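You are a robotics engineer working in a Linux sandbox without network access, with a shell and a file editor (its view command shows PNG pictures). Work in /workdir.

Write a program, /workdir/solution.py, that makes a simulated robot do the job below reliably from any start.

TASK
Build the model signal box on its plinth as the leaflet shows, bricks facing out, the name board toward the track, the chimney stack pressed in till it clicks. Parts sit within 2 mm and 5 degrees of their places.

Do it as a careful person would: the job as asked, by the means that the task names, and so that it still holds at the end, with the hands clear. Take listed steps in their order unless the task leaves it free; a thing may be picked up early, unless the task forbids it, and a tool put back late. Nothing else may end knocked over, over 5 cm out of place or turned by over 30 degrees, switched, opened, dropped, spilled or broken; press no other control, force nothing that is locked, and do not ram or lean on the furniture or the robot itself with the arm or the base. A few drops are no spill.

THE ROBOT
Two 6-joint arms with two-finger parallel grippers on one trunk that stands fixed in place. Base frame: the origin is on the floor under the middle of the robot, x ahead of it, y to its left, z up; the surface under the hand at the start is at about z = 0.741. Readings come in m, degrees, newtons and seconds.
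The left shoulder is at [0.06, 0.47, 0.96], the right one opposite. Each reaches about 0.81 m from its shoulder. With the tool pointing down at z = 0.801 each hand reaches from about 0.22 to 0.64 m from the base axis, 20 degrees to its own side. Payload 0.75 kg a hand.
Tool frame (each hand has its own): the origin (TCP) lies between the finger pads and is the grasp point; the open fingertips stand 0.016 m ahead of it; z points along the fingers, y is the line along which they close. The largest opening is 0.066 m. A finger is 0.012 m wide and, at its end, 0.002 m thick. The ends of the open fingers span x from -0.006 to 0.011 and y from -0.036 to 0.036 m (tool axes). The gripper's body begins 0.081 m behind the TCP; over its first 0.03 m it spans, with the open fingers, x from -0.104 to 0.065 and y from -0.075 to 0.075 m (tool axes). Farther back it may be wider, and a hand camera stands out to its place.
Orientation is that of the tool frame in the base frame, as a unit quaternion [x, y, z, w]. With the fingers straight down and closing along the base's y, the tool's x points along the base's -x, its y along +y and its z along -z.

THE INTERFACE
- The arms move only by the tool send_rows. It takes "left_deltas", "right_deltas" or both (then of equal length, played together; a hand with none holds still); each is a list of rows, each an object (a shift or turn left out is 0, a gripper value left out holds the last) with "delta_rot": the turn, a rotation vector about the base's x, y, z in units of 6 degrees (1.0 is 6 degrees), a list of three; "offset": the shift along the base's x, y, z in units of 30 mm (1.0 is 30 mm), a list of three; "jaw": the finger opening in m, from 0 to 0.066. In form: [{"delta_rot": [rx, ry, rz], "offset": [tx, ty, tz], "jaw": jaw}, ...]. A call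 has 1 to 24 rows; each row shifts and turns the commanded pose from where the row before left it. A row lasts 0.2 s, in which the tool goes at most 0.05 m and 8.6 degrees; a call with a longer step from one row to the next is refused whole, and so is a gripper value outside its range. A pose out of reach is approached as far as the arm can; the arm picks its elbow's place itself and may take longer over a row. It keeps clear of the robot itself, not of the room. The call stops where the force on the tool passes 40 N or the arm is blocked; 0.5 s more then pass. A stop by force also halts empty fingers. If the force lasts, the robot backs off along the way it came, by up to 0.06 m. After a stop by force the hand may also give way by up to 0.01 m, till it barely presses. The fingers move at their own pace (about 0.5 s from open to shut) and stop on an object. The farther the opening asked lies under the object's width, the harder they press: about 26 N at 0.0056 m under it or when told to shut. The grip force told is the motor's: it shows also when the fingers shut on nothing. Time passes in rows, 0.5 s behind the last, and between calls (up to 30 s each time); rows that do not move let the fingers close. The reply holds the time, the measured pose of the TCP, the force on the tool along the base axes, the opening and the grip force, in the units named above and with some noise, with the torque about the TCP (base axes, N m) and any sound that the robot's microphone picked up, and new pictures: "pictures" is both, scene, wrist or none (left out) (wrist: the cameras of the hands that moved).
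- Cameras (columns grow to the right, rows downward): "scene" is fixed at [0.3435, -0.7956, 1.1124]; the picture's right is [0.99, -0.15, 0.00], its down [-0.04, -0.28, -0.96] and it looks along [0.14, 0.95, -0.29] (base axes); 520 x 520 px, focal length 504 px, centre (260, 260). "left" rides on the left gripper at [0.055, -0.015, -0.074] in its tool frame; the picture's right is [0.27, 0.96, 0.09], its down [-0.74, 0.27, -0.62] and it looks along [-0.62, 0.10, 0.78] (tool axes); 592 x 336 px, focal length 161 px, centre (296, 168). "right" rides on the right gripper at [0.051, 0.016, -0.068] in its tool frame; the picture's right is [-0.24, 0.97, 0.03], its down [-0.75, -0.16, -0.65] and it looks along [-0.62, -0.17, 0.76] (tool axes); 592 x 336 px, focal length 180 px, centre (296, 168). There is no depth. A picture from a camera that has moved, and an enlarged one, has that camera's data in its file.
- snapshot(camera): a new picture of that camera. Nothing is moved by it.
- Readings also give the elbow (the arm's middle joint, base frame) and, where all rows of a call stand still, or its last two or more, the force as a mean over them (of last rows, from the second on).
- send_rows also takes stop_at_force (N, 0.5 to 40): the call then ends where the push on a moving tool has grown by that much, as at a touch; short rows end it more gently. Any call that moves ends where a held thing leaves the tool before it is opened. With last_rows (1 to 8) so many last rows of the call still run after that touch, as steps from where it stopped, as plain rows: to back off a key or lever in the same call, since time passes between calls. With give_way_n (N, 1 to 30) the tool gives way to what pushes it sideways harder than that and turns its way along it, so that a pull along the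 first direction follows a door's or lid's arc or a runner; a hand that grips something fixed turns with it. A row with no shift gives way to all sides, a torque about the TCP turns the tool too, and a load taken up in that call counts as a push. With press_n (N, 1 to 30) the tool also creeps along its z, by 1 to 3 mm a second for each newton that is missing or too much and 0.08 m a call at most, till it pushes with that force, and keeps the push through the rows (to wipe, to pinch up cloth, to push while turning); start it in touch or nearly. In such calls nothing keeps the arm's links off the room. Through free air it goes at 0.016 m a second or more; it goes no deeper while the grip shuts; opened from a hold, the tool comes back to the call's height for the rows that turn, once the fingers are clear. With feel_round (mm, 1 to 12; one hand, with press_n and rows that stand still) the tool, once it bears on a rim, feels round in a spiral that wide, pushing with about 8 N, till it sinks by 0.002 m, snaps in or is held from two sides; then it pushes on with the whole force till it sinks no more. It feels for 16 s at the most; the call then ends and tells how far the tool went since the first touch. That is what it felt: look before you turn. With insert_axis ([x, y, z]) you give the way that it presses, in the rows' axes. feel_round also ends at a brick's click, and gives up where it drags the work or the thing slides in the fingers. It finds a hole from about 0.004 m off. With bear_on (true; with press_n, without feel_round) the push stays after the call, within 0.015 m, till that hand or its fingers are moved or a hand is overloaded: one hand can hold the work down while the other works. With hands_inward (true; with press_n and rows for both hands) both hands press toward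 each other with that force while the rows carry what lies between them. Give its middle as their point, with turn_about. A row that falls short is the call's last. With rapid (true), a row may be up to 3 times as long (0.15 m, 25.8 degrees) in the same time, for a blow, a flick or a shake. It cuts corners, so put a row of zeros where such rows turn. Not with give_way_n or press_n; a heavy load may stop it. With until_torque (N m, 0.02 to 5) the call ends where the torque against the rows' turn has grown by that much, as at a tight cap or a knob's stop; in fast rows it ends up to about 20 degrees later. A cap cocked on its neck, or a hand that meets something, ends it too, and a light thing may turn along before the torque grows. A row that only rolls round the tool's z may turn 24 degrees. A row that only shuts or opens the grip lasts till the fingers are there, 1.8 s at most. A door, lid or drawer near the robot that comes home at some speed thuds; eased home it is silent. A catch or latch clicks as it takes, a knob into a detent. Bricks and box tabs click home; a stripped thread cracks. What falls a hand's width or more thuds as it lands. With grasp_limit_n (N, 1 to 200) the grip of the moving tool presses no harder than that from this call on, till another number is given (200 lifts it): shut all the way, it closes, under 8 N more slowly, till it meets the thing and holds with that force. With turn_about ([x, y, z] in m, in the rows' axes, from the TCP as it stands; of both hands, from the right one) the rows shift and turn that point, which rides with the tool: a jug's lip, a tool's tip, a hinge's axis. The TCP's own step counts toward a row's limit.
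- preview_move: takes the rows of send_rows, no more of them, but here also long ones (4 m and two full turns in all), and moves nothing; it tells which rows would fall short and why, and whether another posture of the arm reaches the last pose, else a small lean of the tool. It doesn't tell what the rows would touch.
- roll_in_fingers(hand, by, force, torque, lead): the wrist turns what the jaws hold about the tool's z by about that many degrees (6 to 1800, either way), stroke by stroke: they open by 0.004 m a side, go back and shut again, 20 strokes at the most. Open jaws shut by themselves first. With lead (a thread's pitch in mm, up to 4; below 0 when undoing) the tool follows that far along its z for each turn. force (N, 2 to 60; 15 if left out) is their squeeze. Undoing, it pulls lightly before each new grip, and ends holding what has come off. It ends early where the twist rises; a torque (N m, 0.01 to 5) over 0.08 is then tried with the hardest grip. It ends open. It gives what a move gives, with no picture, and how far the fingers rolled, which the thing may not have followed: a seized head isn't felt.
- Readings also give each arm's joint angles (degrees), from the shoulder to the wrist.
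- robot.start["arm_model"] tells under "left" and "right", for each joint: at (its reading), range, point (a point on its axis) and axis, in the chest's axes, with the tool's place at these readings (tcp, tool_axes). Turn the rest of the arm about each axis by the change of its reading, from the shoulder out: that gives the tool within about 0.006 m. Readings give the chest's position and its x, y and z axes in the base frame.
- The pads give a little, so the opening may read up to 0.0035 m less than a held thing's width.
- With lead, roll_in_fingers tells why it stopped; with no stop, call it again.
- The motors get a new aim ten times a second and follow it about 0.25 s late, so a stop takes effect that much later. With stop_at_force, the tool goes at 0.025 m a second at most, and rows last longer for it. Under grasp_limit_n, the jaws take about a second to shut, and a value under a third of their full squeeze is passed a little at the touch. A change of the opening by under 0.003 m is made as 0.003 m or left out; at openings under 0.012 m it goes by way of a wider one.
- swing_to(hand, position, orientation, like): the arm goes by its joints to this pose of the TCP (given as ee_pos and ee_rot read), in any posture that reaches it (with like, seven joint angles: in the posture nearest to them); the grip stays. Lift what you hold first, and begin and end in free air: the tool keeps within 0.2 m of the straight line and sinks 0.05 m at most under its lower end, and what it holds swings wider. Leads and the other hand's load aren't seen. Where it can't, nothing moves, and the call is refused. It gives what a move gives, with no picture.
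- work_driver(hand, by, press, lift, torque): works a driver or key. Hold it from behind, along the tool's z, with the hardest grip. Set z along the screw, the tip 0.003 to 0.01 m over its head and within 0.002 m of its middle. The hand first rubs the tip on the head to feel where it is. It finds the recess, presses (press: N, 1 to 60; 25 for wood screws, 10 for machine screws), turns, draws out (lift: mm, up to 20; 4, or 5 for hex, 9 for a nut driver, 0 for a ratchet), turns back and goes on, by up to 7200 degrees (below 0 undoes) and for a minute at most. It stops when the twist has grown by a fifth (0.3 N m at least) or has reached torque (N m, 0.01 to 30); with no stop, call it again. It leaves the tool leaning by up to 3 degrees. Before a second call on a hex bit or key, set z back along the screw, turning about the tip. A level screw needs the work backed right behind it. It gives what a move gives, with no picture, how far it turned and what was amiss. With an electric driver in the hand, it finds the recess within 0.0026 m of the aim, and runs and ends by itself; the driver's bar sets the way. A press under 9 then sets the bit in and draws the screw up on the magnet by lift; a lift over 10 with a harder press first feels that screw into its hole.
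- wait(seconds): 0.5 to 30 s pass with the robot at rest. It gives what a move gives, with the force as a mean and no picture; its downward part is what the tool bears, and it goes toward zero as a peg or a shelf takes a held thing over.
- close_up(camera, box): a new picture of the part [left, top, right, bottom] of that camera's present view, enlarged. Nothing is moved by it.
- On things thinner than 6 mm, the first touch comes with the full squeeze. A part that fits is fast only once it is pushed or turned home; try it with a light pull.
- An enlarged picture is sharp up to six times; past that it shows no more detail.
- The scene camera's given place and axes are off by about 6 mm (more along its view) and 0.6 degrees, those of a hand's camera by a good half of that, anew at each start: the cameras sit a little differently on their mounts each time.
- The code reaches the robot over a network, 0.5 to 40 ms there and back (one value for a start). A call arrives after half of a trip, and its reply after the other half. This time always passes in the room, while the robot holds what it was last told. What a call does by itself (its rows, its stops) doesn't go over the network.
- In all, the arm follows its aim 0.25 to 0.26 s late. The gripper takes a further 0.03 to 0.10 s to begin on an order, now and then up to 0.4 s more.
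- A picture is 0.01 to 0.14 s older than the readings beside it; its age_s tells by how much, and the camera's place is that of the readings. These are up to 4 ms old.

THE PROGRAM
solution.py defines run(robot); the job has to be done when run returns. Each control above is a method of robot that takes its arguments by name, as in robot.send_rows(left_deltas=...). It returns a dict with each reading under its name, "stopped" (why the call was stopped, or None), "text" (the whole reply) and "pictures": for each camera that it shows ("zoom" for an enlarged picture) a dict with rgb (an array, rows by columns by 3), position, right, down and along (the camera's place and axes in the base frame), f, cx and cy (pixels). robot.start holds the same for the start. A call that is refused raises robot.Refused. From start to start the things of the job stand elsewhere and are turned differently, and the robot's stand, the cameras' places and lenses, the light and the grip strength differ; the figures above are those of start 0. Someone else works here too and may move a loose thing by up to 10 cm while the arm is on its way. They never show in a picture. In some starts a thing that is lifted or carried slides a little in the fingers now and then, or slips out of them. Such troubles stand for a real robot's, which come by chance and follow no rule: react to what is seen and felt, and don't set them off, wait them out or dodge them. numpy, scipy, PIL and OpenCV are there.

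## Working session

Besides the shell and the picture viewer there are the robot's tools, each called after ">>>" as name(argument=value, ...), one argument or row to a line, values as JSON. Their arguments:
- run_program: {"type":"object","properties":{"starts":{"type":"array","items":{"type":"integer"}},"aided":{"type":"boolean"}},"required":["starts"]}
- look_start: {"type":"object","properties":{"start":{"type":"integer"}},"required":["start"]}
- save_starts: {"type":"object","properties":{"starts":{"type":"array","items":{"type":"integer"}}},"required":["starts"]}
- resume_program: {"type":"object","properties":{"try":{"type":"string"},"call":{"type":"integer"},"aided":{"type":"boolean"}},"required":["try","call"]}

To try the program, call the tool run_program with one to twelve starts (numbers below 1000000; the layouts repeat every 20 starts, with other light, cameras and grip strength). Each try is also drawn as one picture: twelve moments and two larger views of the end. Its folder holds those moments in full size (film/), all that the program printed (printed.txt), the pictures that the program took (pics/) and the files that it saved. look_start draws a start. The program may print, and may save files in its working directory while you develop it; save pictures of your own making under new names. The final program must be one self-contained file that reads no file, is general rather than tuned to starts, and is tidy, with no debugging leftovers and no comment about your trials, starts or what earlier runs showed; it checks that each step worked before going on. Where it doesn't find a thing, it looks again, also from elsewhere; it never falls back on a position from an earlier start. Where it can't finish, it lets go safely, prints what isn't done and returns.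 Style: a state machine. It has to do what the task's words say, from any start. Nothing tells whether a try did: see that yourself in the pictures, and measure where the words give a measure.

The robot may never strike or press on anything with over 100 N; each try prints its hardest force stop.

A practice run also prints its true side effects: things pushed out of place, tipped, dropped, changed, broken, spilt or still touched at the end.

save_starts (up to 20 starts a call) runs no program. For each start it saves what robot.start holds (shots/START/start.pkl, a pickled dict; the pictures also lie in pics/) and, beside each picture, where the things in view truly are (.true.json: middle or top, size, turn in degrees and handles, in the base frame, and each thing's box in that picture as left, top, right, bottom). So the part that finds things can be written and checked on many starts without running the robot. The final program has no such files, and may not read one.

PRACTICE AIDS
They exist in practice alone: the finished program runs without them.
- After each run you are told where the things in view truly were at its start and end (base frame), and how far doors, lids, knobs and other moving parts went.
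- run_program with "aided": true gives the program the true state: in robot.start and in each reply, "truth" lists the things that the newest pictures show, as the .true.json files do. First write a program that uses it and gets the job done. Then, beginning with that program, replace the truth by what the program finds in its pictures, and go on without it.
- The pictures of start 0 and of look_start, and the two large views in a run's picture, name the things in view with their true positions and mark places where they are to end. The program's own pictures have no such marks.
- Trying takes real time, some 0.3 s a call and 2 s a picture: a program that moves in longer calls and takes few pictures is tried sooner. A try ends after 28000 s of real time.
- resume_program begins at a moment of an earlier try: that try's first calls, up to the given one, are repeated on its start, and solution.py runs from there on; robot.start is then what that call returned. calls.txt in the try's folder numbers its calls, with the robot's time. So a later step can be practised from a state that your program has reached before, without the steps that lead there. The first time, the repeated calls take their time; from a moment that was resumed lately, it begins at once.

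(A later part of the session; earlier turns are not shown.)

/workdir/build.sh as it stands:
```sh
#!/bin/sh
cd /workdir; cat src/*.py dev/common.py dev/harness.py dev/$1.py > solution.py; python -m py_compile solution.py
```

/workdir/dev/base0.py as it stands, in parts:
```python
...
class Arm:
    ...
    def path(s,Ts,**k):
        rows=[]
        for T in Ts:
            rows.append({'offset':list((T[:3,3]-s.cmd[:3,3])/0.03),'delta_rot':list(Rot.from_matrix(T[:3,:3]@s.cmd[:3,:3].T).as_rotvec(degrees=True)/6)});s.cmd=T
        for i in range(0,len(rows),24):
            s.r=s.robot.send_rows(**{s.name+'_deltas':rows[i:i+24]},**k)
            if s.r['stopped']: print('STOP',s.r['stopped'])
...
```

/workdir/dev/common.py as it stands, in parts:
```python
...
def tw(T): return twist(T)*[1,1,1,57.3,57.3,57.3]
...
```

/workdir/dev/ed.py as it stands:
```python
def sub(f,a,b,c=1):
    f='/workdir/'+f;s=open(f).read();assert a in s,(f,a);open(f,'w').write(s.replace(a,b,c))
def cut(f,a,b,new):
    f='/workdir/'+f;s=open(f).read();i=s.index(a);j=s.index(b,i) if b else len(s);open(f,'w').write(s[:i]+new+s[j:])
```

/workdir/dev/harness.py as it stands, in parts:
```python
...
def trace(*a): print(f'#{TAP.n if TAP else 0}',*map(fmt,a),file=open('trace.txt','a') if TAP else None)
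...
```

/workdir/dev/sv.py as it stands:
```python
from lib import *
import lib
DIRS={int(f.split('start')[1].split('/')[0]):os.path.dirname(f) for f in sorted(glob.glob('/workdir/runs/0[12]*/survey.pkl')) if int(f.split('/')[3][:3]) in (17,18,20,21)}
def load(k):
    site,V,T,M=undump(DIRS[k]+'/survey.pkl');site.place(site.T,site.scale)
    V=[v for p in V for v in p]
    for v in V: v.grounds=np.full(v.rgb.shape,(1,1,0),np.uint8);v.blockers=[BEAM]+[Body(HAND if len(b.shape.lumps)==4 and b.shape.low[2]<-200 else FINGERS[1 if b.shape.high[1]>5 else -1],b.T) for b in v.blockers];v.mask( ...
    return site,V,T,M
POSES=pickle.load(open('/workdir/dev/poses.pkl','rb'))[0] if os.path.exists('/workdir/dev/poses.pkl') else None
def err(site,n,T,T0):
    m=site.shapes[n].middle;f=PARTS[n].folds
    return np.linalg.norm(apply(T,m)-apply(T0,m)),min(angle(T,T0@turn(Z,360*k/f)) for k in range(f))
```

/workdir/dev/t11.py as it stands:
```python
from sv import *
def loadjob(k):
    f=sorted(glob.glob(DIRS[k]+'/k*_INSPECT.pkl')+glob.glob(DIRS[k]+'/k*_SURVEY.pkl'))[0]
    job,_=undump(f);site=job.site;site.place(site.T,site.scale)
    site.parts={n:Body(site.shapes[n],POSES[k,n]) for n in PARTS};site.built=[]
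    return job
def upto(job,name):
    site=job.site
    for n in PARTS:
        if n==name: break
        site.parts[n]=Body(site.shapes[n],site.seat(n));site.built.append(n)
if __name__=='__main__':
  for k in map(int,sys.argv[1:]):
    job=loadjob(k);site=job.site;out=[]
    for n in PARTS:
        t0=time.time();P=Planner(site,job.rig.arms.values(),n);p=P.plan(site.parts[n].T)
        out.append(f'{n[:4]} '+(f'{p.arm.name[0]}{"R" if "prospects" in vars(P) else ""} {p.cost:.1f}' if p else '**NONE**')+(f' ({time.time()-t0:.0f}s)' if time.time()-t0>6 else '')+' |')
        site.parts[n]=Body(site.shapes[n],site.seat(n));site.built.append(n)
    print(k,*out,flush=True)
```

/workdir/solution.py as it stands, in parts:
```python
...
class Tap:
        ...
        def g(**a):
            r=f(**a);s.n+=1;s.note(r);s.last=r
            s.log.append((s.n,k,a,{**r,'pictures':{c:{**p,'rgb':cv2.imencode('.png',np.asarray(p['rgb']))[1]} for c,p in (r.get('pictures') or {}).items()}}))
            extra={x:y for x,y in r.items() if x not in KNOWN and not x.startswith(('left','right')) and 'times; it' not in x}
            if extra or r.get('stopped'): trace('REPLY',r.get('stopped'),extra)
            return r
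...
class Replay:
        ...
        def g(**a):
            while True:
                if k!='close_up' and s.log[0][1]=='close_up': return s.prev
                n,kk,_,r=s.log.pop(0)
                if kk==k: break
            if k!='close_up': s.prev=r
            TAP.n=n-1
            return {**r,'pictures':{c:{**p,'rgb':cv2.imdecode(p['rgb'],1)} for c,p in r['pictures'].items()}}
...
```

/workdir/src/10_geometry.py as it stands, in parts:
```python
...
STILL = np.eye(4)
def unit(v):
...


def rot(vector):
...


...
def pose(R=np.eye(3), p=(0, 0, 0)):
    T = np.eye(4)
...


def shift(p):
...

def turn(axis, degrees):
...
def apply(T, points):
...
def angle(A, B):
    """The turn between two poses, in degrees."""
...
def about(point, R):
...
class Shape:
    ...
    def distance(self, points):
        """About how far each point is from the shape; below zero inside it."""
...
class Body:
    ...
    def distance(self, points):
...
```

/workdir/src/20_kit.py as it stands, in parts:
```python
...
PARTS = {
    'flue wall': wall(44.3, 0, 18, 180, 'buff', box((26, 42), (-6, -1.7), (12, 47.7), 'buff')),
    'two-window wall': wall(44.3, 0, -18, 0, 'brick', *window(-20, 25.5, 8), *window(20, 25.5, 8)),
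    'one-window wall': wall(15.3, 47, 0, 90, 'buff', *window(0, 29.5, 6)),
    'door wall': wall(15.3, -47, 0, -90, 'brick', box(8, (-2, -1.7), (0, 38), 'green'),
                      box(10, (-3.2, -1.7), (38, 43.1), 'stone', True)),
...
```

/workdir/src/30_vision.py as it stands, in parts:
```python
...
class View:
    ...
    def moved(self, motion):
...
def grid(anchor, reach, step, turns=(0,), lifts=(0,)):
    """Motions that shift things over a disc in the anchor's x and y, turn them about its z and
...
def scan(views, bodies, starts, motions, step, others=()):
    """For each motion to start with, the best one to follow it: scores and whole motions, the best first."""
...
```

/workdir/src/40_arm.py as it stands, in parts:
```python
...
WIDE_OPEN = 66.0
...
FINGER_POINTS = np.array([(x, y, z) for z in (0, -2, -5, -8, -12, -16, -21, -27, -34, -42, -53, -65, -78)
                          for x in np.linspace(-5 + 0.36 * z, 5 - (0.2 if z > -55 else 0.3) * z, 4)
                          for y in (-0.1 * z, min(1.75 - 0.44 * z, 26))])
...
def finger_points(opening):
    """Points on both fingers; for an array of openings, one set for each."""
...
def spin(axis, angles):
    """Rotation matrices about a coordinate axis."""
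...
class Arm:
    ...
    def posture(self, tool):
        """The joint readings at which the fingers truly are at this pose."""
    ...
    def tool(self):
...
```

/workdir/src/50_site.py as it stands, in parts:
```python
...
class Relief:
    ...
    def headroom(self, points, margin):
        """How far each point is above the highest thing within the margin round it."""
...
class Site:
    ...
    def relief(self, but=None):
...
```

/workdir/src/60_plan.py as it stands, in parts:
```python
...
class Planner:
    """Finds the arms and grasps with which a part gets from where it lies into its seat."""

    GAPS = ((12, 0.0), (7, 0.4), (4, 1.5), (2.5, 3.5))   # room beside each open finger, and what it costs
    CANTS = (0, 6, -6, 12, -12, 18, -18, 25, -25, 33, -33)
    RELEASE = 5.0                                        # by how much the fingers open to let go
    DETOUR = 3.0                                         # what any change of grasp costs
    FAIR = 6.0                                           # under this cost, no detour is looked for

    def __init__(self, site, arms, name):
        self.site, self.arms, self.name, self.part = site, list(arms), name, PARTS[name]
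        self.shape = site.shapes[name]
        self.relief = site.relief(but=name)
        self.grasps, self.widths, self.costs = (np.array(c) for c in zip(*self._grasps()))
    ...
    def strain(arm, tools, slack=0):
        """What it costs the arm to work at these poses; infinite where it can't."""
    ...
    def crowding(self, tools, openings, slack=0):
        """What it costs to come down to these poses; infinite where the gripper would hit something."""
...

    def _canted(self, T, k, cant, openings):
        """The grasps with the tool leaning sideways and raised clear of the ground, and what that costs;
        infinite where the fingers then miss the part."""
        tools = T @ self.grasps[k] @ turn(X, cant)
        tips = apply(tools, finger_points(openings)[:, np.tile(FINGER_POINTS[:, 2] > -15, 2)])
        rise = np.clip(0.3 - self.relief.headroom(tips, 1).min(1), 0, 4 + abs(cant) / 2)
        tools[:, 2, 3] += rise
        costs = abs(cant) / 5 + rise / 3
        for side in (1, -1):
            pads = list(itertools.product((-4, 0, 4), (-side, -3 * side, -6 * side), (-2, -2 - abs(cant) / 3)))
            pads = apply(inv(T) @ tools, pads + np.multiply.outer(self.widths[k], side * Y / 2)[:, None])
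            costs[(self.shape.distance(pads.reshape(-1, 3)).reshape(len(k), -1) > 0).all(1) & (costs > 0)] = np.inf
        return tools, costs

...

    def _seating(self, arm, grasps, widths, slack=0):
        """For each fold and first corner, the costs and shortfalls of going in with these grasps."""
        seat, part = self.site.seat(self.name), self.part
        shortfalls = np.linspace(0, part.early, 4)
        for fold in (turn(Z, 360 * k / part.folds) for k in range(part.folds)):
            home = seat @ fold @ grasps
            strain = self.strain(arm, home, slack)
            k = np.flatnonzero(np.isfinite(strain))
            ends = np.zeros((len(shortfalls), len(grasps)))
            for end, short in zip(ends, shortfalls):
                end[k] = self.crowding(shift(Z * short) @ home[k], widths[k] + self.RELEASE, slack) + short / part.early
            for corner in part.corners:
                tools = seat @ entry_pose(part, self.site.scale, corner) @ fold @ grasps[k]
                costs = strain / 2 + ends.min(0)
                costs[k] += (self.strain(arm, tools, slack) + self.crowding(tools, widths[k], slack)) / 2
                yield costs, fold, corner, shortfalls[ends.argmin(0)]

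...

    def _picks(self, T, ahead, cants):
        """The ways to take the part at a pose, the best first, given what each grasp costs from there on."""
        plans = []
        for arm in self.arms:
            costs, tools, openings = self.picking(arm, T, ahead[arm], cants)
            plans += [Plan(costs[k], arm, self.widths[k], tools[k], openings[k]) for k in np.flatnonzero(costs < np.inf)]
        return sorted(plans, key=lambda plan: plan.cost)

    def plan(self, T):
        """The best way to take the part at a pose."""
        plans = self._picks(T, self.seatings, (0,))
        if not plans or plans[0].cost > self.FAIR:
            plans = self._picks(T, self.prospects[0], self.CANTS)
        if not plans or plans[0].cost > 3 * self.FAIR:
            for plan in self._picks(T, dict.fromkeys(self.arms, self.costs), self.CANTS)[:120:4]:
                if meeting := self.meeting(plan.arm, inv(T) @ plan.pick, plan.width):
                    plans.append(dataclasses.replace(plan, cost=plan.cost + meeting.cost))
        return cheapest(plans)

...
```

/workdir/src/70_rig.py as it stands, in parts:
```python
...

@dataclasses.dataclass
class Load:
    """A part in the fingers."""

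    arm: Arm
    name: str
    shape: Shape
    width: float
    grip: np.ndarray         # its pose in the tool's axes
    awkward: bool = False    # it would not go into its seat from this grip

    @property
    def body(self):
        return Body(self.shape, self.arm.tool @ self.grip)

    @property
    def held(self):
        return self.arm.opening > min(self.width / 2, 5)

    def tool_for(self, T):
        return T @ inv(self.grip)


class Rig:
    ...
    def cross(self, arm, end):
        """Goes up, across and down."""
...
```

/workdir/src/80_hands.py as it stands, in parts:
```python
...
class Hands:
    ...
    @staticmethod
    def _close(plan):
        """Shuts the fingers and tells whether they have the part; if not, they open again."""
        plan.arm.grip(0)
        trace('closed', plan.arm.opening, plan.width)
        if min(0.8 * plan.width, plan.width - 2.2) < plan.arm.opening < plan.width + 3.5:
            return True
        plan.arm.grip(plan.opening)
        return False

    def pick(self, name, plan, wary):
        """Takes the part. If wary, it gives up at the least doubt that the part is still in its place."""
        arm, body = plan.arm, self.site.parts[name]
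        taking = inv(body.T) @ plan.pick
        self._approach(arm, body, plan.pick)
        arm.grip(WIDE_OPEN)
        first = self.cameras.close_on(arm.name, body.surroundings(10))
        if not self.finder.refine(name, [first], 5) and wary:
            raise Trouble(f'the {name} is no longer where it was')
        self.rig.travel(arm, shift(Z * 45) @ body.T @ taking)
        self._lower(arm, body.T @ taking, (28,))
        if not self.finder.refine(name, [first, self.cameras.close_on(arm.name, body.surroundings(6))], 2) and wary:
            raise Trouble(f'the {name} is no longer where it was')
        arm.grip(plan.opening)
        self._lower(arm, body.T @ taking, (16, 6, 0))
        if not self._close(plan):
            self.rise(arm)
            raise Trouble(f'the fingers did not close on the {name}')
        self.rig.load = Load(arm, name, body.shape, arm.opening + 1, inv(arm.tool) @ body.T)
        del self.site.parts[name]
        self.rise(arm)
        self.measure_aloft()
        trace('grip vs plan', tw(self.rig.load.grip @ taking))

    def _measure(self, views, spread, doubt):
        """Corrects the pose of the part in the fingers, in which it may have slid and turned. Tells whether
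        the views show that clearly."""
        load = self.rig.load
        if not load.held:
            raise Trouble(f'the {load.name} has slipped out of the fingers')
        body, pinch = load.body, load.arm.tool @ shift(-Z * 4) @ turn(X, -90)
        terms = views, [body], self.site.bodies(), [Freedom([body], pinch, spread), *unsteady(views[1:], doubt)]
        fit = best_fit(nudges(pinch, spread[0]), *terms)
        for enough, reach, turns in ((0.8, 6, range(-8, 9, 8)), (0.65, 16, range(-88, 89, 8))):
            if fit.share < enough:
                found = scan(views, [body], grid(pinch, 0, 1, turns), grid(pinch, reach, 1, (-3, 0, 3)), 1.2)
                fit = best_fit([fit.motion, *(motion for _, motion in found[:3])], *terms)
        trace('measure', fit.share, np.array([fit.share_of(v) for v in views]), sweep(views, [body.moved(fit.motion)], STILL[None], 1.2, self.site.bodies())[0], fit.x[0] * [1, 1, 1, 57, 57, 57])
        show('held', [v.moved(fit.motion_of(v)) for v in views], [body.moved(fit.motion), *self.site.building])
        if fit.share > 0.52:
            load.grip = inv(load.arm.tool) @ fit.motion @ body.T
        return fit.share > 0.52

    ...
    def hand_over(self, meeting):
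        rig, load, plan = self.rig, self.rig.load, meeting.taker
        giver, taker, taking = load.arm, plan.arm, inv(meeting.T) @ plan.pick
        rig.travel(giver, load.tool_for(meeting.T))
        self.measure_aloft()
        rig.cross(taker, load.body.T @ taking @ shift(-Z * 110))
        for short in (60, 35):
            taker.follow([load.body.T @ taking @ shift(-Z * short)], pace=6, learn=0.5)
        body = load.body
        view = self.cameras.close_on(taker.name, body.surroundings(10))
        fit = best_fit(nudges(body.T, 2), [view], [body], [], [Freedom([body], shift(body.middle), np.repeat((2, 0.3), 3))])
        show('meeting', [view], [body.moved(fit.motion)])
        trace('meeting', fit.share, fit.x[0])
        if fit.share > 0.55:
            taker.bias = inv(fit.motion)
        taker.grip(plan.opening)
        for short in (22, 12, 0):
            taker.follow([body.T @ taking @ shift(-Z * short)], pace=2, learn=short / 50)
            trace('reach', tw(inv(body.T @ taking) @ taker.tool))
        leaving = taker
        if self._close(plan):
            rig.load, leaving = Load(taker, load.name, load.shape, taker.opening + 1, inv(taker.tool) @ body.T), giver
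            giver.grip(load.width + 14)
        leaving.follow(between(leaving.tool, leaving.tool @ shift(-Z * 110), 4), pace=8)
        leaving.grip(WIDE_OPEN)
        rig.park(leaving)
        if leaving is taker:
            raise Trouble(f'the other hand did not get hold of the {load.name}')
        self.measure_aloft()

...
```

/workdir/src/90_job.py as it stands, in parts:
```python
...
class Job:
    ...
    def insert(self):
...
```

```bash
cd /workdir && cat > /tmp/e.py <<'EOF'
import sys;sys.path.insert(0,'/workdir/dev')
from ed import *
f='60_plan.py'
sub(f,"""    CANTS = (0, 6, -6, 12, -12, 18, -18, 25, -25, 33, -33)
""","""    SQUARE = ((0, 0),)                                   # cant and skew of the fingers against the part
    ASKEW = sorted(itertools.product((0, 6, -6, 12, -12, 20, -20, 30, -30), (0, 8, -8, 16, -16, 25, -25, 35, -35)),
                   key=lambda slants: np.abs(slants).sum())
""")
cut(f,"    def _canted(","    def _seating(",'''    def _settled(self, T, tools, widths, openings):
        """Raises the tool's poses clear of the ground, and tells what that costs; infinite where the open
        fingers would hit the part or the closing ones miss it."""
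        def distances(points):
            local = apply(inv(T) @ tools, points)
            return self.shape.distance(local.reshape(-1, 3)).reshape(local.shape[:2])

        fingers = finger_points(openings)
        tips = apply(tools, fingers[:, np.tile(FINGER_POINTS[:, 2] > -15, 2)])
        rise = np.clip(0.3 - self.relief.headroom(tips, 1).min(1), 0, 4 + 30 * np.abs(tools[:, 2, 1]))
        tools[:, 2, 3] += rise
        costs = np.where(distances(fingers).min(1) > 1.8, rise / 3, np.inf)
        for side, (back, price) in itertools.product((1, -1), ((1.5, np.inf), (3, 0.5))):
            pad = np.array(list(itertools.product((-3, 0, 3), (-side, -2.5 * side), -back - np.arange(0, 12, 2))))
            costs[distances(pad + np.multiply.outer(widths, side * Y / 2)[:, None]).min(1) > 0] += price
        return costs

    def picking(self, arm, T, before, slants=SQUARE):
        """Adds to the costs of the grasps that of taking or leaving the part at a pose. Also gives,
        for each grasp, the tool's pose there and the opening of the fingers."""
        square = T @ self.grasps
        costs, tools, openings = np.full(len(square), np.inf), square.copy(), np.zeros(len(square))
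        for cant, skew in slants:
            base = before + abs(cant) / 4 + abs(skew) / 7 + 3 * np.abs(square[:, 2, 1])
            k = np.flatnonzero((base < costs) & (np.abs(square[:, 2, 1]) < 0.6))
            slanted = square @ turn(X, cant)
            slanted[:, :3, :3] = spin(2, np.radians(skew)) @ slanted[:, :3, :3]
            base[k] += self.strain(arm, slanted[k])
            for gap, price in self.GAPS:
                k = k[base[k] + price < costs[k]]
                if len(k):
                    opening, chosen = np.minimum(self.widths[k] + 2 * gap + abs(skew) / 3, WIDE_OPEN), slanted[k]
                    total = base[k] + price + self._settled(T, chosen, self.widths[k], opening)
                    total += self.crowding(chosen, opening)
                    wins = total < costs[k]
                    costs[k[wins]], tools[k[wins]], openings[k[wins]] = total[wins], chosen[wins], opening[wins]
        return costs, tools, openings

''')
sub(f,"def _picks(self, T, ahead, cants):","def _picks(self, T, ahead, slants):")
sub(f,"ahead[arm], cants)","ahead[arm], slants)")
sub(f,"self.CANTS","self.ASKEW",2)
EOF
python /tmp/e.py; cat dev/ed.py; cat > dev/t28.py <<'EOF'
from t11 import *
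for a in sys.argv[1:]:
    k,q=a.split(':');k=int(k);n=[x for x in PARTS if x.startswith(q)][0]
    job=loadjob(k);upto(job,n);site=job.site;b=site.parts[n];P=Planner(site,job.rig.arms.values(),n);t0=time.time()
    print(k,n,apply(inv(site.T),b.middle),'Z',(inv(site.T)@b.T)[:3,2],'low',apply(inv(site.T)@b.T,b.shape.corners)[:,2].min().round(1))
    for p in P._picks(b.T,dict.fromkeys(P.arms,P.costs),P.ASKEW)[:1]+[P.plan(b.T)]:
      if p:
        t=p.pick[None];g=inv(b.T)@p.pick;print('  ',p.arm.name,round(p.cost,1),'strain',P.strain(p.arm,t),'crowd',P.crowding(t,np.array([p.opening])),'open',round(p.opening),'lean',np.degrees(np.arccos(-t[0,2,2])).round(),'tilt',np.degrees(np.arcsin(t[0,2,1])).round(),'off',np.degrees(np.arccos(np.abs(g[:3,1]).max().clip(0,1))).round(),'at',g[:3,3].round(),np.degrees(p.arm.posture(t[0])).round(),f'{time.time()-t0:.0f}s')
EOF
cd dev; export OMP_NUM_THREADS=1; (python t28.py 4:floor 5:floor 7:floor 17:floor > /tmp/o1 2>&1 &  python t28.py 2:chim 7:chim 10:chim 14:chim 4:chim > /tmp/o2 2>&1; wait); cat /tmp/o1 /tmp/o2
```

```text
def sub(f,a,b,c=1):
    f='/workdir/'+f;s=open(f).read();assert a in s,(f,a);open(f,'w').write(s.replace(a,b,c))
def cut(f,a,b,new):
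    f='/workdir/'+f;s=open(f).read();i=s.index(a);j=s.index(b,i) if b else len(s);open(f,'w').write(s[:i]+new+s[j:])
4 floor [-93.48 182.25   7.43] Z [0. 0. 1.] low -0.5
Traceback (most recent call last):
  File "/workdir/dev/t28.py", line 6, in <module>
    for p in P._picks(b.T,dict.fromkeys(P.arms,P.costs),P.ASKEW)[:1]+[P.plan(b.T)]:
                                                        ^^^^^^^
AttributeError: 'Planner' object has no attribute 'ASKEW'
2 chimney [-169.24  196.6    -3.7 ] Z [ 0.9  -0.43  0.07] low -10.4
Traceback (most recent call last):
  File "/workdir/dev/t28.py", line 6, in <module>
    for p in P._picks(b.T,dict.fromkeys(P.arms,P.costs),P.ASKEW)[:1]+[P.plan(b.T)]:
                                                        ^^^^^^^
AttributeError: 'Planner' object has no attribute 'ASKEW'Traceback (most recent call last):
  File "/tmp/e.py", line 4, in <module>
    sub(f,"""    CANTS = (0, 6, -6, 12, -12, 18, -18, 25, -25, 33, -33)
    ~~~^^^^^^^^^^^^^^^^^^^^^^^^^^^^^^^^^^^^^^^^^^^^^^^^^^^^^^^^^^^^^^^^
    ""","""    SQUARE = ((0, 0),)                                   # cant and skew of the fingers against the part
    ^^^^^^^^^^^^^^^^^^^^^^^^^^^^^^^^^^^^^^^^^^^^^^^^^^^^^^^^^^^^^^^^^^^^^^^^^^^^^^^^^^^^^^^^^^^^^^^^^^^^^^^^^^^^^^^
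        ASKEW = sorted(itertools.product((0, 6, -6, 12, -12, 20, -20, 30, -30), (0, 8, -8, 16, -16, 25, -25, 35, -35)),
        ^^^^^^^^^^^^^^^^^^^^^^^^^^^^^^^^^^^^^^^^^^^^^^^^^^^^^^^^^^^^^^^^^^^^^^^^^^^^^^^^^^^^^^^^^^^^^^^^^^^^^^^^^^^^^^^
                       key=lambda slants: np.abs(slants).sum())
                       ^^^^^^^^^^^^^^^^^^^^^^^^^^^^^^^^^^^^^^^^
    """)
    ^^^^
  File "/workdir/dev/ed.py", line 2, in sub
    f='/workdir/'+f;s=open(f).read();assert a in s,(f,a);open(f,'w').write(s.replace(a,b,c))
                      ~~~~^^^
FileNotFoundError: [Errno 2] No such file or directory: '/workdir/60_plan.py'
```

```bash
cd /workdir && sed -i "s#f='60_plan.py'#f='src/60_plan.py'#" /tmp/e.py && sed -i 's/self._picks(T, self.seatings, (0,))/self._picks(T, self.seatings, self.SQUARE)/' src/60_plan.py && python /tmp/e.py; cd dev; export OMP_NUM_THREADS=1; (python t28.py 4:floor 5:floor 7:floor 17:floor > /tmp/o1 2>&1 &  python t28.py 2:chim 7:chim 10:chim 14:chim 4:chim > /tmp/o2 2>&1; wait); cat /tmp/o1 /tmp/o2
```

```text
4 floor [-93.48 182.25   7.43] Z [0. 0. 1.] low -0.5
   left 6.9 strain [3.78] crowd [0.] open 66 lean 37.0 tilt 0.0 off 16.0 at [14.  0.  6.] [-44.  67.  41.  36.  51. -59.] 10s
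   left 13.7 strain [3.78] crowd [0.] open 66 lean 37.0 tilt 0.0 off 16.0 at [14.  0.  6.] [-44.  67.  41.  36.  51. -59.] 10s
5 floor [-26.67 158.42   7.75] Z [-0. -0.  1.] low 0.1
   right 5.5 strain [3.93] crowd [0.] open 66 lean 45.0 tilt -0.0 off 8.0 at [-12.   0.   5.] [ 33.  66.  46.  46.  41. -72.] 10s
   right 12.3 strain [3.93] crowd [0.] open 66 lean 45.0 tilt -0.0 off 8.0 at [-12.   0.   5.] [ 33.  66.  46.  46.  41. -72.] 10s
7 floor [ 34.78 136.71   7.6 ] Z [-0. -0.  1.] low -0.3
   right 6.0 strain [2.78] crowd [0.] open 66 lean 16.0 tilt 6.0 off 11.0 at [ 1. -0.  6.] [33. 66. 37. 11. 70. 90.] 10s
   right 8.7 strain [2.96] crowd [0.] open 66 lean 16.0 tilt 6.0 off 18.0 at [-15.  -0.   6.] [ 40.  66.  35. -18.  71.  81.] 10s
17 floor [-143.76  192.77    4.63] Z [0.   0.38 0.92] low -10.9
   left 10.8 strain [3.5] crowd [0.] open 66 lean 39.0 tilt -7.0 off 26.0 at [-4.  0.  3.] [-21.  65.  48. -40.  60.  79.] 11s
   left 17.5 strain [2.86] crowd [0.] open 66 lean 25.0 tilt 4.0 off 30.0 at [-2.  0.  4.] [ -24.   65.   43.  -22.   62. -117.] 11s
2 chimney [-169.24  196.6    -3.7 ] Z [ 0.9  -0.43  0.07] low -10.4
   left 10.6 strain [1.91] crowd [0.5] open 19 lean 24.0 tilt -20.0 off 20.0 at [-0. -1. 17.] [-26.  60.  53. -16.  50. -74.] 7s
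   left 13.5 strain [3.08] crowd [0.5] open 31 lean 34.0 tilt -1.0 off 35.0 at [-0. -2. 15.] [-40.  65.  47.  37.  58. -77.] 7s
7 chimney [-253.65  197.97   -6.24] Z [ 0.86 -0.51  0.07] low -13.1
   left 15.1 strain [2.04] crowd [2.] open 37 lean 27.0 tilt -6.0 off 38.0 at [-0. -5. 16.] [-30.  61.  49.  20.  50. -55.] 6s
   left 17.2 strain [2.04] crowd [2.] open 37 lean 27.0 tilt -6.0 off 38.0 at [-0. -5. 16.] [-30.  61.  49.  20.  50. -55.] 6s
10 chimney [-65.8  200.98  -3.83] Z [-0.76 -0.64  0.08] low -10.6
   right 12.8 strain [2.08] crowd [0.5] open 25 lean 31.0 tilt 30.0 off 30.0 at [ 0. -2. 16.] [37. 60. 53.  7. 35. 87.] 7s
   right 14.6 strain [2.91] crowd [0.5] open 47 lean 35.0 tilt 11.0 off 43.0 at [ 0. -1. 15.] [ 46.  64.  47. -32.  44.  78.] 7s
14 chimney [-88.08 155.76   6.57] Z [ 0.99 -0.15  0.01] low -0.3
   left 7.9 strain [3.67] crowd [0.] open 44 lean 38.0 tilt 1.0 off 25.0 at [ 0.  2. 18.] [-32.  66.  44. -31.  39.  54.] 5s
   left 15.7 strain [3.67] crowd [0.] open 44 lean 38.0 tilt 1.0 off 25.0 at [ 0.  2. 18.] [-32.  66.  44. -31.  39.  54.] 5s
4 chimney [-226.82 -107.11    1.8 ] Z [-0.01  0.82  0.58] low -11.9
   left 1.7 strain [0.6] crowd [0.5] open 36 lean 13.0 tilt -1.0 off 0.0 at [ 2. -0. 16.] [-45.  23. 123.  21.  28. -56.] 1s
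   left 3.5 strain [0.31] crowd [2.] open 36 lean 17.0 tilt -1.0 off 0.0 at [ 2.  0. 14.] [-36.  35. 101.  -9.  62. -23.] 1s
```

```bash
cd /workdir && cat > /tmp/e.py <<'EOF'
import sys;sys.path.insert(0,'/workdir/dev')
from ed import *
f='src/80_hands.py'
sub(f,'''    def _close(plan):
''','''    def _close(plan, T):
''')
sub(f,'''        """Shuts the fingers and tells whether they have the part; if not, they open again."""
''','''        """Shuts the fingers on a part at that pose and tells whether they have it; if not, they open again."""
''')
sub(f,'''        if min(0.8 * plan.width, plan.width - 2.2) < plan.arm.opening < plan.width + 3.5:
''','''        widest = plan.width + 3.5 + angle(squaring(plan.arm.tool, T), STILL) / 2
        if min(0.8 * plan.width, plan.width - 2.2) < plan.arm.opening < widest:
''')
sub(f,"if not self._close(plan):","if not self._close(plan, body.T):")
sub(f,"if self._close(plan):","if self._close(plan, body.T):")
sub(f,'''        body, pinch = load.body, load.arm.tool @ shift(-Z * 4) @ turn(X, -90)
''','''        body, pinch = load.body, load.arm.tool @ shift(-Z * 4) @ turn(X, -90)
        if load.askew:
            starts = [start @ squaring(load.arm.tool, body.T, share) for share in np.linspace(0, 1, 5)
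                      for start in grid(pinch, 0, 1, range(-16, 17, 8))]
            body = body.moved(scan(views, [body], starts, grid(pinch, 5, 1, (-3, 0, 3), (-1.5, 0, 1.5)), 1.2)[0][1])
''')
sub(f,"trace('grip vs plan', tw(self.rig.load.grip @ taking))","trace('grip vs plan', tw(self.rig.load.grip @ taking), 'askew', angle(squaring(STILL, self.rig.load.grip), STILL))")
f='src/70_rig.py'
sub(f,'''@dataclasses.dataclass
class Load:''','''def squaring(tool, T, share=1.0):
    """That share of the motion by which closing fingers turn a part square between them."""
    cosines = tool[:3, 1] @ T[:3, :3]
    k = np.abs(cosines).argmax()
    axis = unit(np.cross(T[:3, k] * cosines[k], tool[:3, 1]))
    return about(apply(tool, -Z * 3), rot(axis * share * np.arccos(min(abs(cosines[k]), 1))))


@dataclasses.dataclass
class Load:''')
sub(f,'''    def tool_for(self, T):''','''    @property
    def askew(self):
        return angle(squaring(STILL, self.grip), STILL) > 6

    def tool_for(self, T):''')
EOF
python /tmp/e.py; grep -n "stove" src/*.py | head; grep -h "grip vs plan" runs/0{18,20,21,22}*/trace.txt | awk '{print $0}' | tr -d '[]' | awk '{a=sqrt($8*$8+$10*$10); if(a>3.5) print}' | head -20
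```

```text
src/20_kit.py:120:def stove_solids():
src/20_kit.py:171:    'stove': Part(stove_solids(), 'floor', shift((-32, 9, 10)), 6, (6.5, 6.5),
src/75_find.py:8:    EASIEST_FIRST = ('roof', 'floor', 'cabin', 'stairs', 'lever frame', 'stove', 'two-window wall', 'flue wall',
#197 grip vs plan -0.51 -0.11 2.78 4.06 0.39 -6.45
#496 grip vs plan -1.32 3.37 -0.77 0.44 0.19 3.59
#645 grip vs plan -2.33 -1.85 -0.97 -3.57 2.17 -1.36
```

```bash
cd /workdir && ./build.sh e6 && (nohup sh -c 'while true; do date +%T; free -m | sed -n 2p; sleep 60; done' > /tmp/mem.log 2>&1 &)
```

```text
(no output)
```

>>> run_program(
  starts=[24,25,27,37,22],
)

```text
start 24: the program ran to its end; ended at 2862 s after 1467 calls; force stops 0; side effects: none; picture: runs/023_start24/film.png
truly, at the start (base frame, m): two-window wall middle [0.562, 0.221, 0.778], turned -93.0 degrees; flue wall middle [0.491, 0.224, 0.778], turned -93.0 degrees; door wall middle [0.416, 0.267, 0.778], turned -93.0 degrees; one-window wall middle [0.412, 0.188, 0.778], turned -93.0 degrees; socketed floor middle [0.622, 0.081, 0.762], turned -163.0 degrees; lever frame middle [0.309, -0.241, 0.768], turned -180.0 degrees; model stove middle [0.569, -0.264, 0.774], turned 176.0 degrees; model desk middle [0.304, -0.182, 0.756], turned 151.0 degrees; glazed cabin middle [0.589, -0.18, 0.779], turned -91.0 degrees; slate roof middle [0.442, -0.285, 0.771], turned 83.0 degrees; green stair unit middle [0.527, -0.288, 0.783], turned -168.0 degrees; brick chimney stack middle [0.339, 0.227, 0.757], turned 177.0 degrees; signal box plinth middle [0.436, -0.005, 0.785], turned -93.0 degrees; signal box kit board middle [0.478, -0.007, 0.754], turned -93.0 degrees
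truly, at the end (base frame, m): two-window wall middle [0.435, 0.013, 0.792], turned -94.0 degrees; flue wall middle [0.474, 0.011, 0.792], turned 86.0 degrees; door wall middle [0.457, 0.06, 0.792], turned 176.0 degrees; one-window wall middle [0.45, -0.035, 0.792], turned -4.0 degrees; socketed floor middle [0.454, 0.013, 0.818], turned -94.0 degrees; lever frame middle [0.445, 0.019, 0.837], turned -94.0 degrees; model stove middle [0.465, 0.043, 0.839], turned 176.0 degrees; glazed cabin middle [0.454, 0.013, 0.844], turned -94.0 degrees; slate roof middle [0.454, 0.013, 0.879], turned -94.0 degrees; green stair unit middle [0.448, -0.064, 0.791], turned -94.0 degrees; brick chimney stack middle [0.466, 0.044, 0.906], turned 177.0 degrees
PICK: the door wall is no longer where it was
INSPECT: the door wall is not where it was
The signal box is built.

start 25: the program ran to its end; ended at 2244 s after 1287 calls; force stops 0; side effects: none; picture: runs/023_start25/film.png
truly, at the start (base frame, m): two-window wall middle [0.524, 0.175, 0.782], turned -102.0 degrees; flue wall middle [0.474, 0.194, 0.782], turned -90.0 degrees; door wall middle [0.4, 0.233, 0.782], turned -90.0 degrees; one-window wall middle [0.399, 0.156, 0.782], turned -90.0 degrees; socketed floor middle [0.588, -0.007, 0.767], turned 84.0 degrees; lever frame middle [0.31, -0.018, 0.765], turned 77.0 degrees; model stove middle [0.344, -0.267, 0.778], turned 135.0 degrees; model desk middle [0.356, -0.156, 0.771], turned -13.0 degrees; glazed cabin middle [0.574, -0.234, 0.783], turned -49.0 degrees; slate roof middle [0.448, -0.256, 0.775], turned 10.0 degrees; green stair unit middle [0.544, -0.317, 0.787], turned 126.0 degrees; brick chimney stack middle [0.452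, 0.234, 0.766], turned 9.0 degrees; signal box plinth middle [0.429, -0.032, 0.789], turned -90.0 degrees; signal box kit board middle [0.47, -0.032, 0.758], turned -90.0 degrees; blue plug middle [0.544, 0.384, 0.755], turned 90.0 degrees
truly, at the end (base frame, m): two-window wall middle [0.427, -0.016, 0.795], turned -93.0 degrees; flue wall middle [0.465, -0.017, 0.795], turned 87.0 degrees; door wall middle [0.448, 0.029, 0.795], turned 177.0 degrees; one-window wall middle [0.443, -0.063, 0.795], turned -3.0 degrees; socketed floor middle [0.446, -0.017, 0.821], turned -92.0 degrees; lever frame middle [0.437, -0.01, 0.839], turned -92.0 degrees; model stove middle [0.455, 0.014, 0.842], turned -2.0 degrees; model desk middle [0.454, -0.03, 0.835], turned -92.0 degrees; glazed cabin middle [0.446, -0.017, 0.847], turned -92.0 degrees; slate roof middle [0.445, -0.017, 0.881], turned -92.0 degrees; green stair unit middle [0.441, -0.092, 0.795], turned -93.0 degrees; brick chimney stack middle [0.456, 0.013, 0.907], turned 88.0 degrees
The signal box is built.

start 27: the program ran to its end; ended at 3745 s after 1956 calls; force stops 0; side effects: none; picture: runs/023_start27/film.png
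truly, at the start (base frame, m): two-window wall middle [0.548, 0.179, 0.784], turned -91.0 degrees; flue wall middle [0.498, 0.177, 0.784], turned -95.0 degrees; door wall middle [0.424, 0.223, 0.784], turned -95.0 degrees; one-window wall middle [0.402, 0.144, 0.784], turned -107.0 degrees; socketed floor middle [0.565, -0.098, 0.768], turned 121.0 degrees; lever frame middle [0.306, -0.343, 0.777], turned 165.0 degrees; model stove middle [0.356, -0.267, 0.78], turned -118.0 degrees; model desk middle [0.439, -0.344, 0.772], turned -130.0 degrees; glazed cabin middle [0.562, -0.245, 0.785], turned 92.0 degrees; slate roof middle [0.439, -0.239, 0.776], turned 123.0 degrees; green stair unit middle [0.508, -0.337, 0.789], turned 6.0 degrees; brick chimney stack middle [0.652, 0.189, 0.756], turned -34.0 degrees; signal box plinth middle [0.432, -0.05, 0.791], turned -95.0 degrees; signal box kit board middle [0.474, -0.054, 0.759], turned -95.0 degrees; blue plug middle [0.582, 0.355, 0.756], turned 85.0 degrees
truly, at the end (base frame, m): two-window wall middle [0.437, -0.018, 0.797], turned -95.0 degrees; flue wall middle [0.476, -0.021, 0.797], turned 85.0 degrees; door wall middle [0.461, 0.028, 0.797], turned 175.0 degrees; one-window wall middle [0.452, -0.066, 0.797], turned -5.0 degrees; socketed floor middle [0.457, -0.019, 0.823], turned -95.0 degrees; lever frame middle [0.448, -0.012, 0.842], turned -95.0 degrees; model stove middle [0.469, 0.012, 0.845], turned 175.0 degrees; model desk middle [0.465, -0.033, 0.837], turned 85.0 degrees; glazed cabin middle [0.456, -0.018, 0.85], turned -95.0 degrees; slate roof middle [0.456, -0.018, 0.885], turned -95.0 degrees; green stair unit middle [0.45, -0.095, 0.797], turned -95.0 degrees; brick chimney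 stack middle [0.469, 0.013, 0.912], turned 85.0 degrees
INSERT: it is not clear how the stairs lies in the fingers
INSERT: it is not clear how the stairs lies in the fingers
INSERT: the stairs does not go in
INSPECT: neither hand can take the chimney
PICK: the fingers did not close on the chimney
INSERT: the chimney does not go in
The signal box is built.

start 37: the program ran to its end; ended at 1485 s after 792 calls; force stops 1, the hardest at 40 N; side effects: none; picture: runs/023_start37/film.png
truly, at the start (base frame, m): two-window wall middle [0.507, 0.234, 0.766], turned -93.0 degrees; flue wall middle [0.454, 0.234, 0.766], turned -90.0 degrees; door wall middle [0.389, 0.264, 0.766], turned -86.0 degrees; one-window wall middle [0.378, 0.195, 0.766], turned -90.0 degrees; socketed floor middle [0.603, 0.148, 0.748], turned 80.0 degrees; lever frame middle [0.313, -0.133, 0.76], turned -8.0 degrees; model stove middle [0.627, -0.229, 0.739], turned -85.0 degrees; model desk middle [0.341, -0.223, 0.755], turned 113.0 degrees; glazed cabin middle [0.532, -0.121, 0.768], turned 19.0 degrees; slate roof middle [0.451, -0.175, 0.759], turned 116.0 degrees; green stair unit middle [0.542, -0.252, 0.772], turned -9.0 degrees; brick chimney stack middle [0.416, 0.188, 0.75], turned 138.0 degrees; signal box plinth middle [0.409, 0.005, 0.773], turned -90.0 degrees; signal box kit board middle [0.451, 0.005, 0.742], turned -90.0 degrees
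truly, at the end (base frame, m): two-window wall middle [0.507, 0.234, 0.766], turned -93.0 degrees; flue wall middle [0.437, 0.031, 0.78], turned -90.0 degrees; door wall middle [0.397, 0.264, 0.75], turned -88.0 degrees; one-window wall middle [0.378, 0.195, 0.766], turned -90.0 degrees; socketed floor middle [0.611, 0.146, 0.742], turned 90.0 degrees; lever frame middle [0.313, -0.133, 0.76], turned -8.0 degrees; model stove middle [0.627, -0.229, 0.739], turned -85.0 degrees; model desk middle [0.341, -0.223, 0.755], turned 113.0 degrees; glazed cabin middle [0.532, -0.121, 0.768], turned 19.0 degrees; slate roof middle [0.451, -0.175, 0.759], turned 116.0 degrees; green stair unit middle [0.542, -0.252, 0.772], turned -9.0 degrees; brick chimney stack middle [0.416, 0.188, 0.75], turned 138.0 degrees
INSERT: the flue wall does not go in
CHECK: the flue wall does not sit right
INSPECT: the flue wall is not where it was
INSPECT: the flue wall is not where it was
INSPECT: the flue wall is not where it was
INSPECT: the flue wall is not where it was
INSERT: the left arm stopped: stopped in row 9 (left hand): the force on the tool passed its limit at 40 N (the readings are from after the stop); the commanded pose is now the measured one
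CHECK: the flue wall does not sit right
Not done: flue wall, two-window wall, one-window wall, door wall, floor, stairs, desk, stove, lever frame, cabin, roof, chimney

start 22: the program ran to its end; ended at 2042 s after 1126 calls; force stops 0; side effects: none; picture: runs/023_start22/film.png
truly, at the start (base frame, m): two-window wall middle [0.528, 0.212, 0.767], turned -97.0 degrees; flue wall middle [0.461, 0.219, 0.767], turned -97.0 degrees; door wall middle [0.403, 0.253, 0.767], turned -89.0 degrees; one-window wall middle [0.383, 0.19, 0.767], turned -97.0 degrees; socketed floor middle [0.512, -0.023, 0.752], turned 69.0 degrees; lever frame middle [0.57, 0.089, 0.761], turned 43.0 degrees; model stove middle [0.267, -0.034, 0.74], turned 167.0 degrees; model desk middle [0.279, 0.03, 0.74], turned -140.0 degrees; glazed cabin middle [0.517, -0.174, 0.768], turned -143.0 degrees; slate roof middle [0.399, -0.185, 0.76], turned -68.0 degrees; green stair unit middle [0.463, -0.255, 0.772], turned 77.0 degrees; brick chimney stack middle [0.608, 0.149, 0.74], turned 58.0 degrees; signal box plinth middle [0.393, 0.004, 0.774], turned -97.0 degrees; signal box kit board middle [0.433, -0.001, 0.743], turned -97.0 degrees
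truly, at the end (base frame, m): two-window wall middle [0.393, 0.026, 0.78], turned -96.0 degrees; flue wall middle [0.43, 0.022, 0.78], turned 84.0 degrees; door wall middle [0.416, 0.069, 0.78], turned 174.0 degrees; one-window wall middle [0.405, -0.021, 0.78], turned -6.0 degrees; socketed floor middle [0.411, 0.024, 0.805], turned -96.0 degrees; lever frame middle [0.402, 0.031, 0.823], turned -96.0 degrees; model stove middle [0.423, 0.053, 0.826], turned -97.0 degrees; model desk middle [0.418, 0.01, 0.818], turned 83.0 degrees; glazed cabin middle [0.411, 0.024, 0.83], turned -96.0 degrees; slate roof middle [0.411, 0.024, 0.864], turned -96.0 degrees; green stair unit middle [0.403, -0.049, 0.779], turned -97.0 degrees; brick chimney stack middle [0.424, 0.053, 0.889], turned 174.0 degrees
The signal box is built.
```

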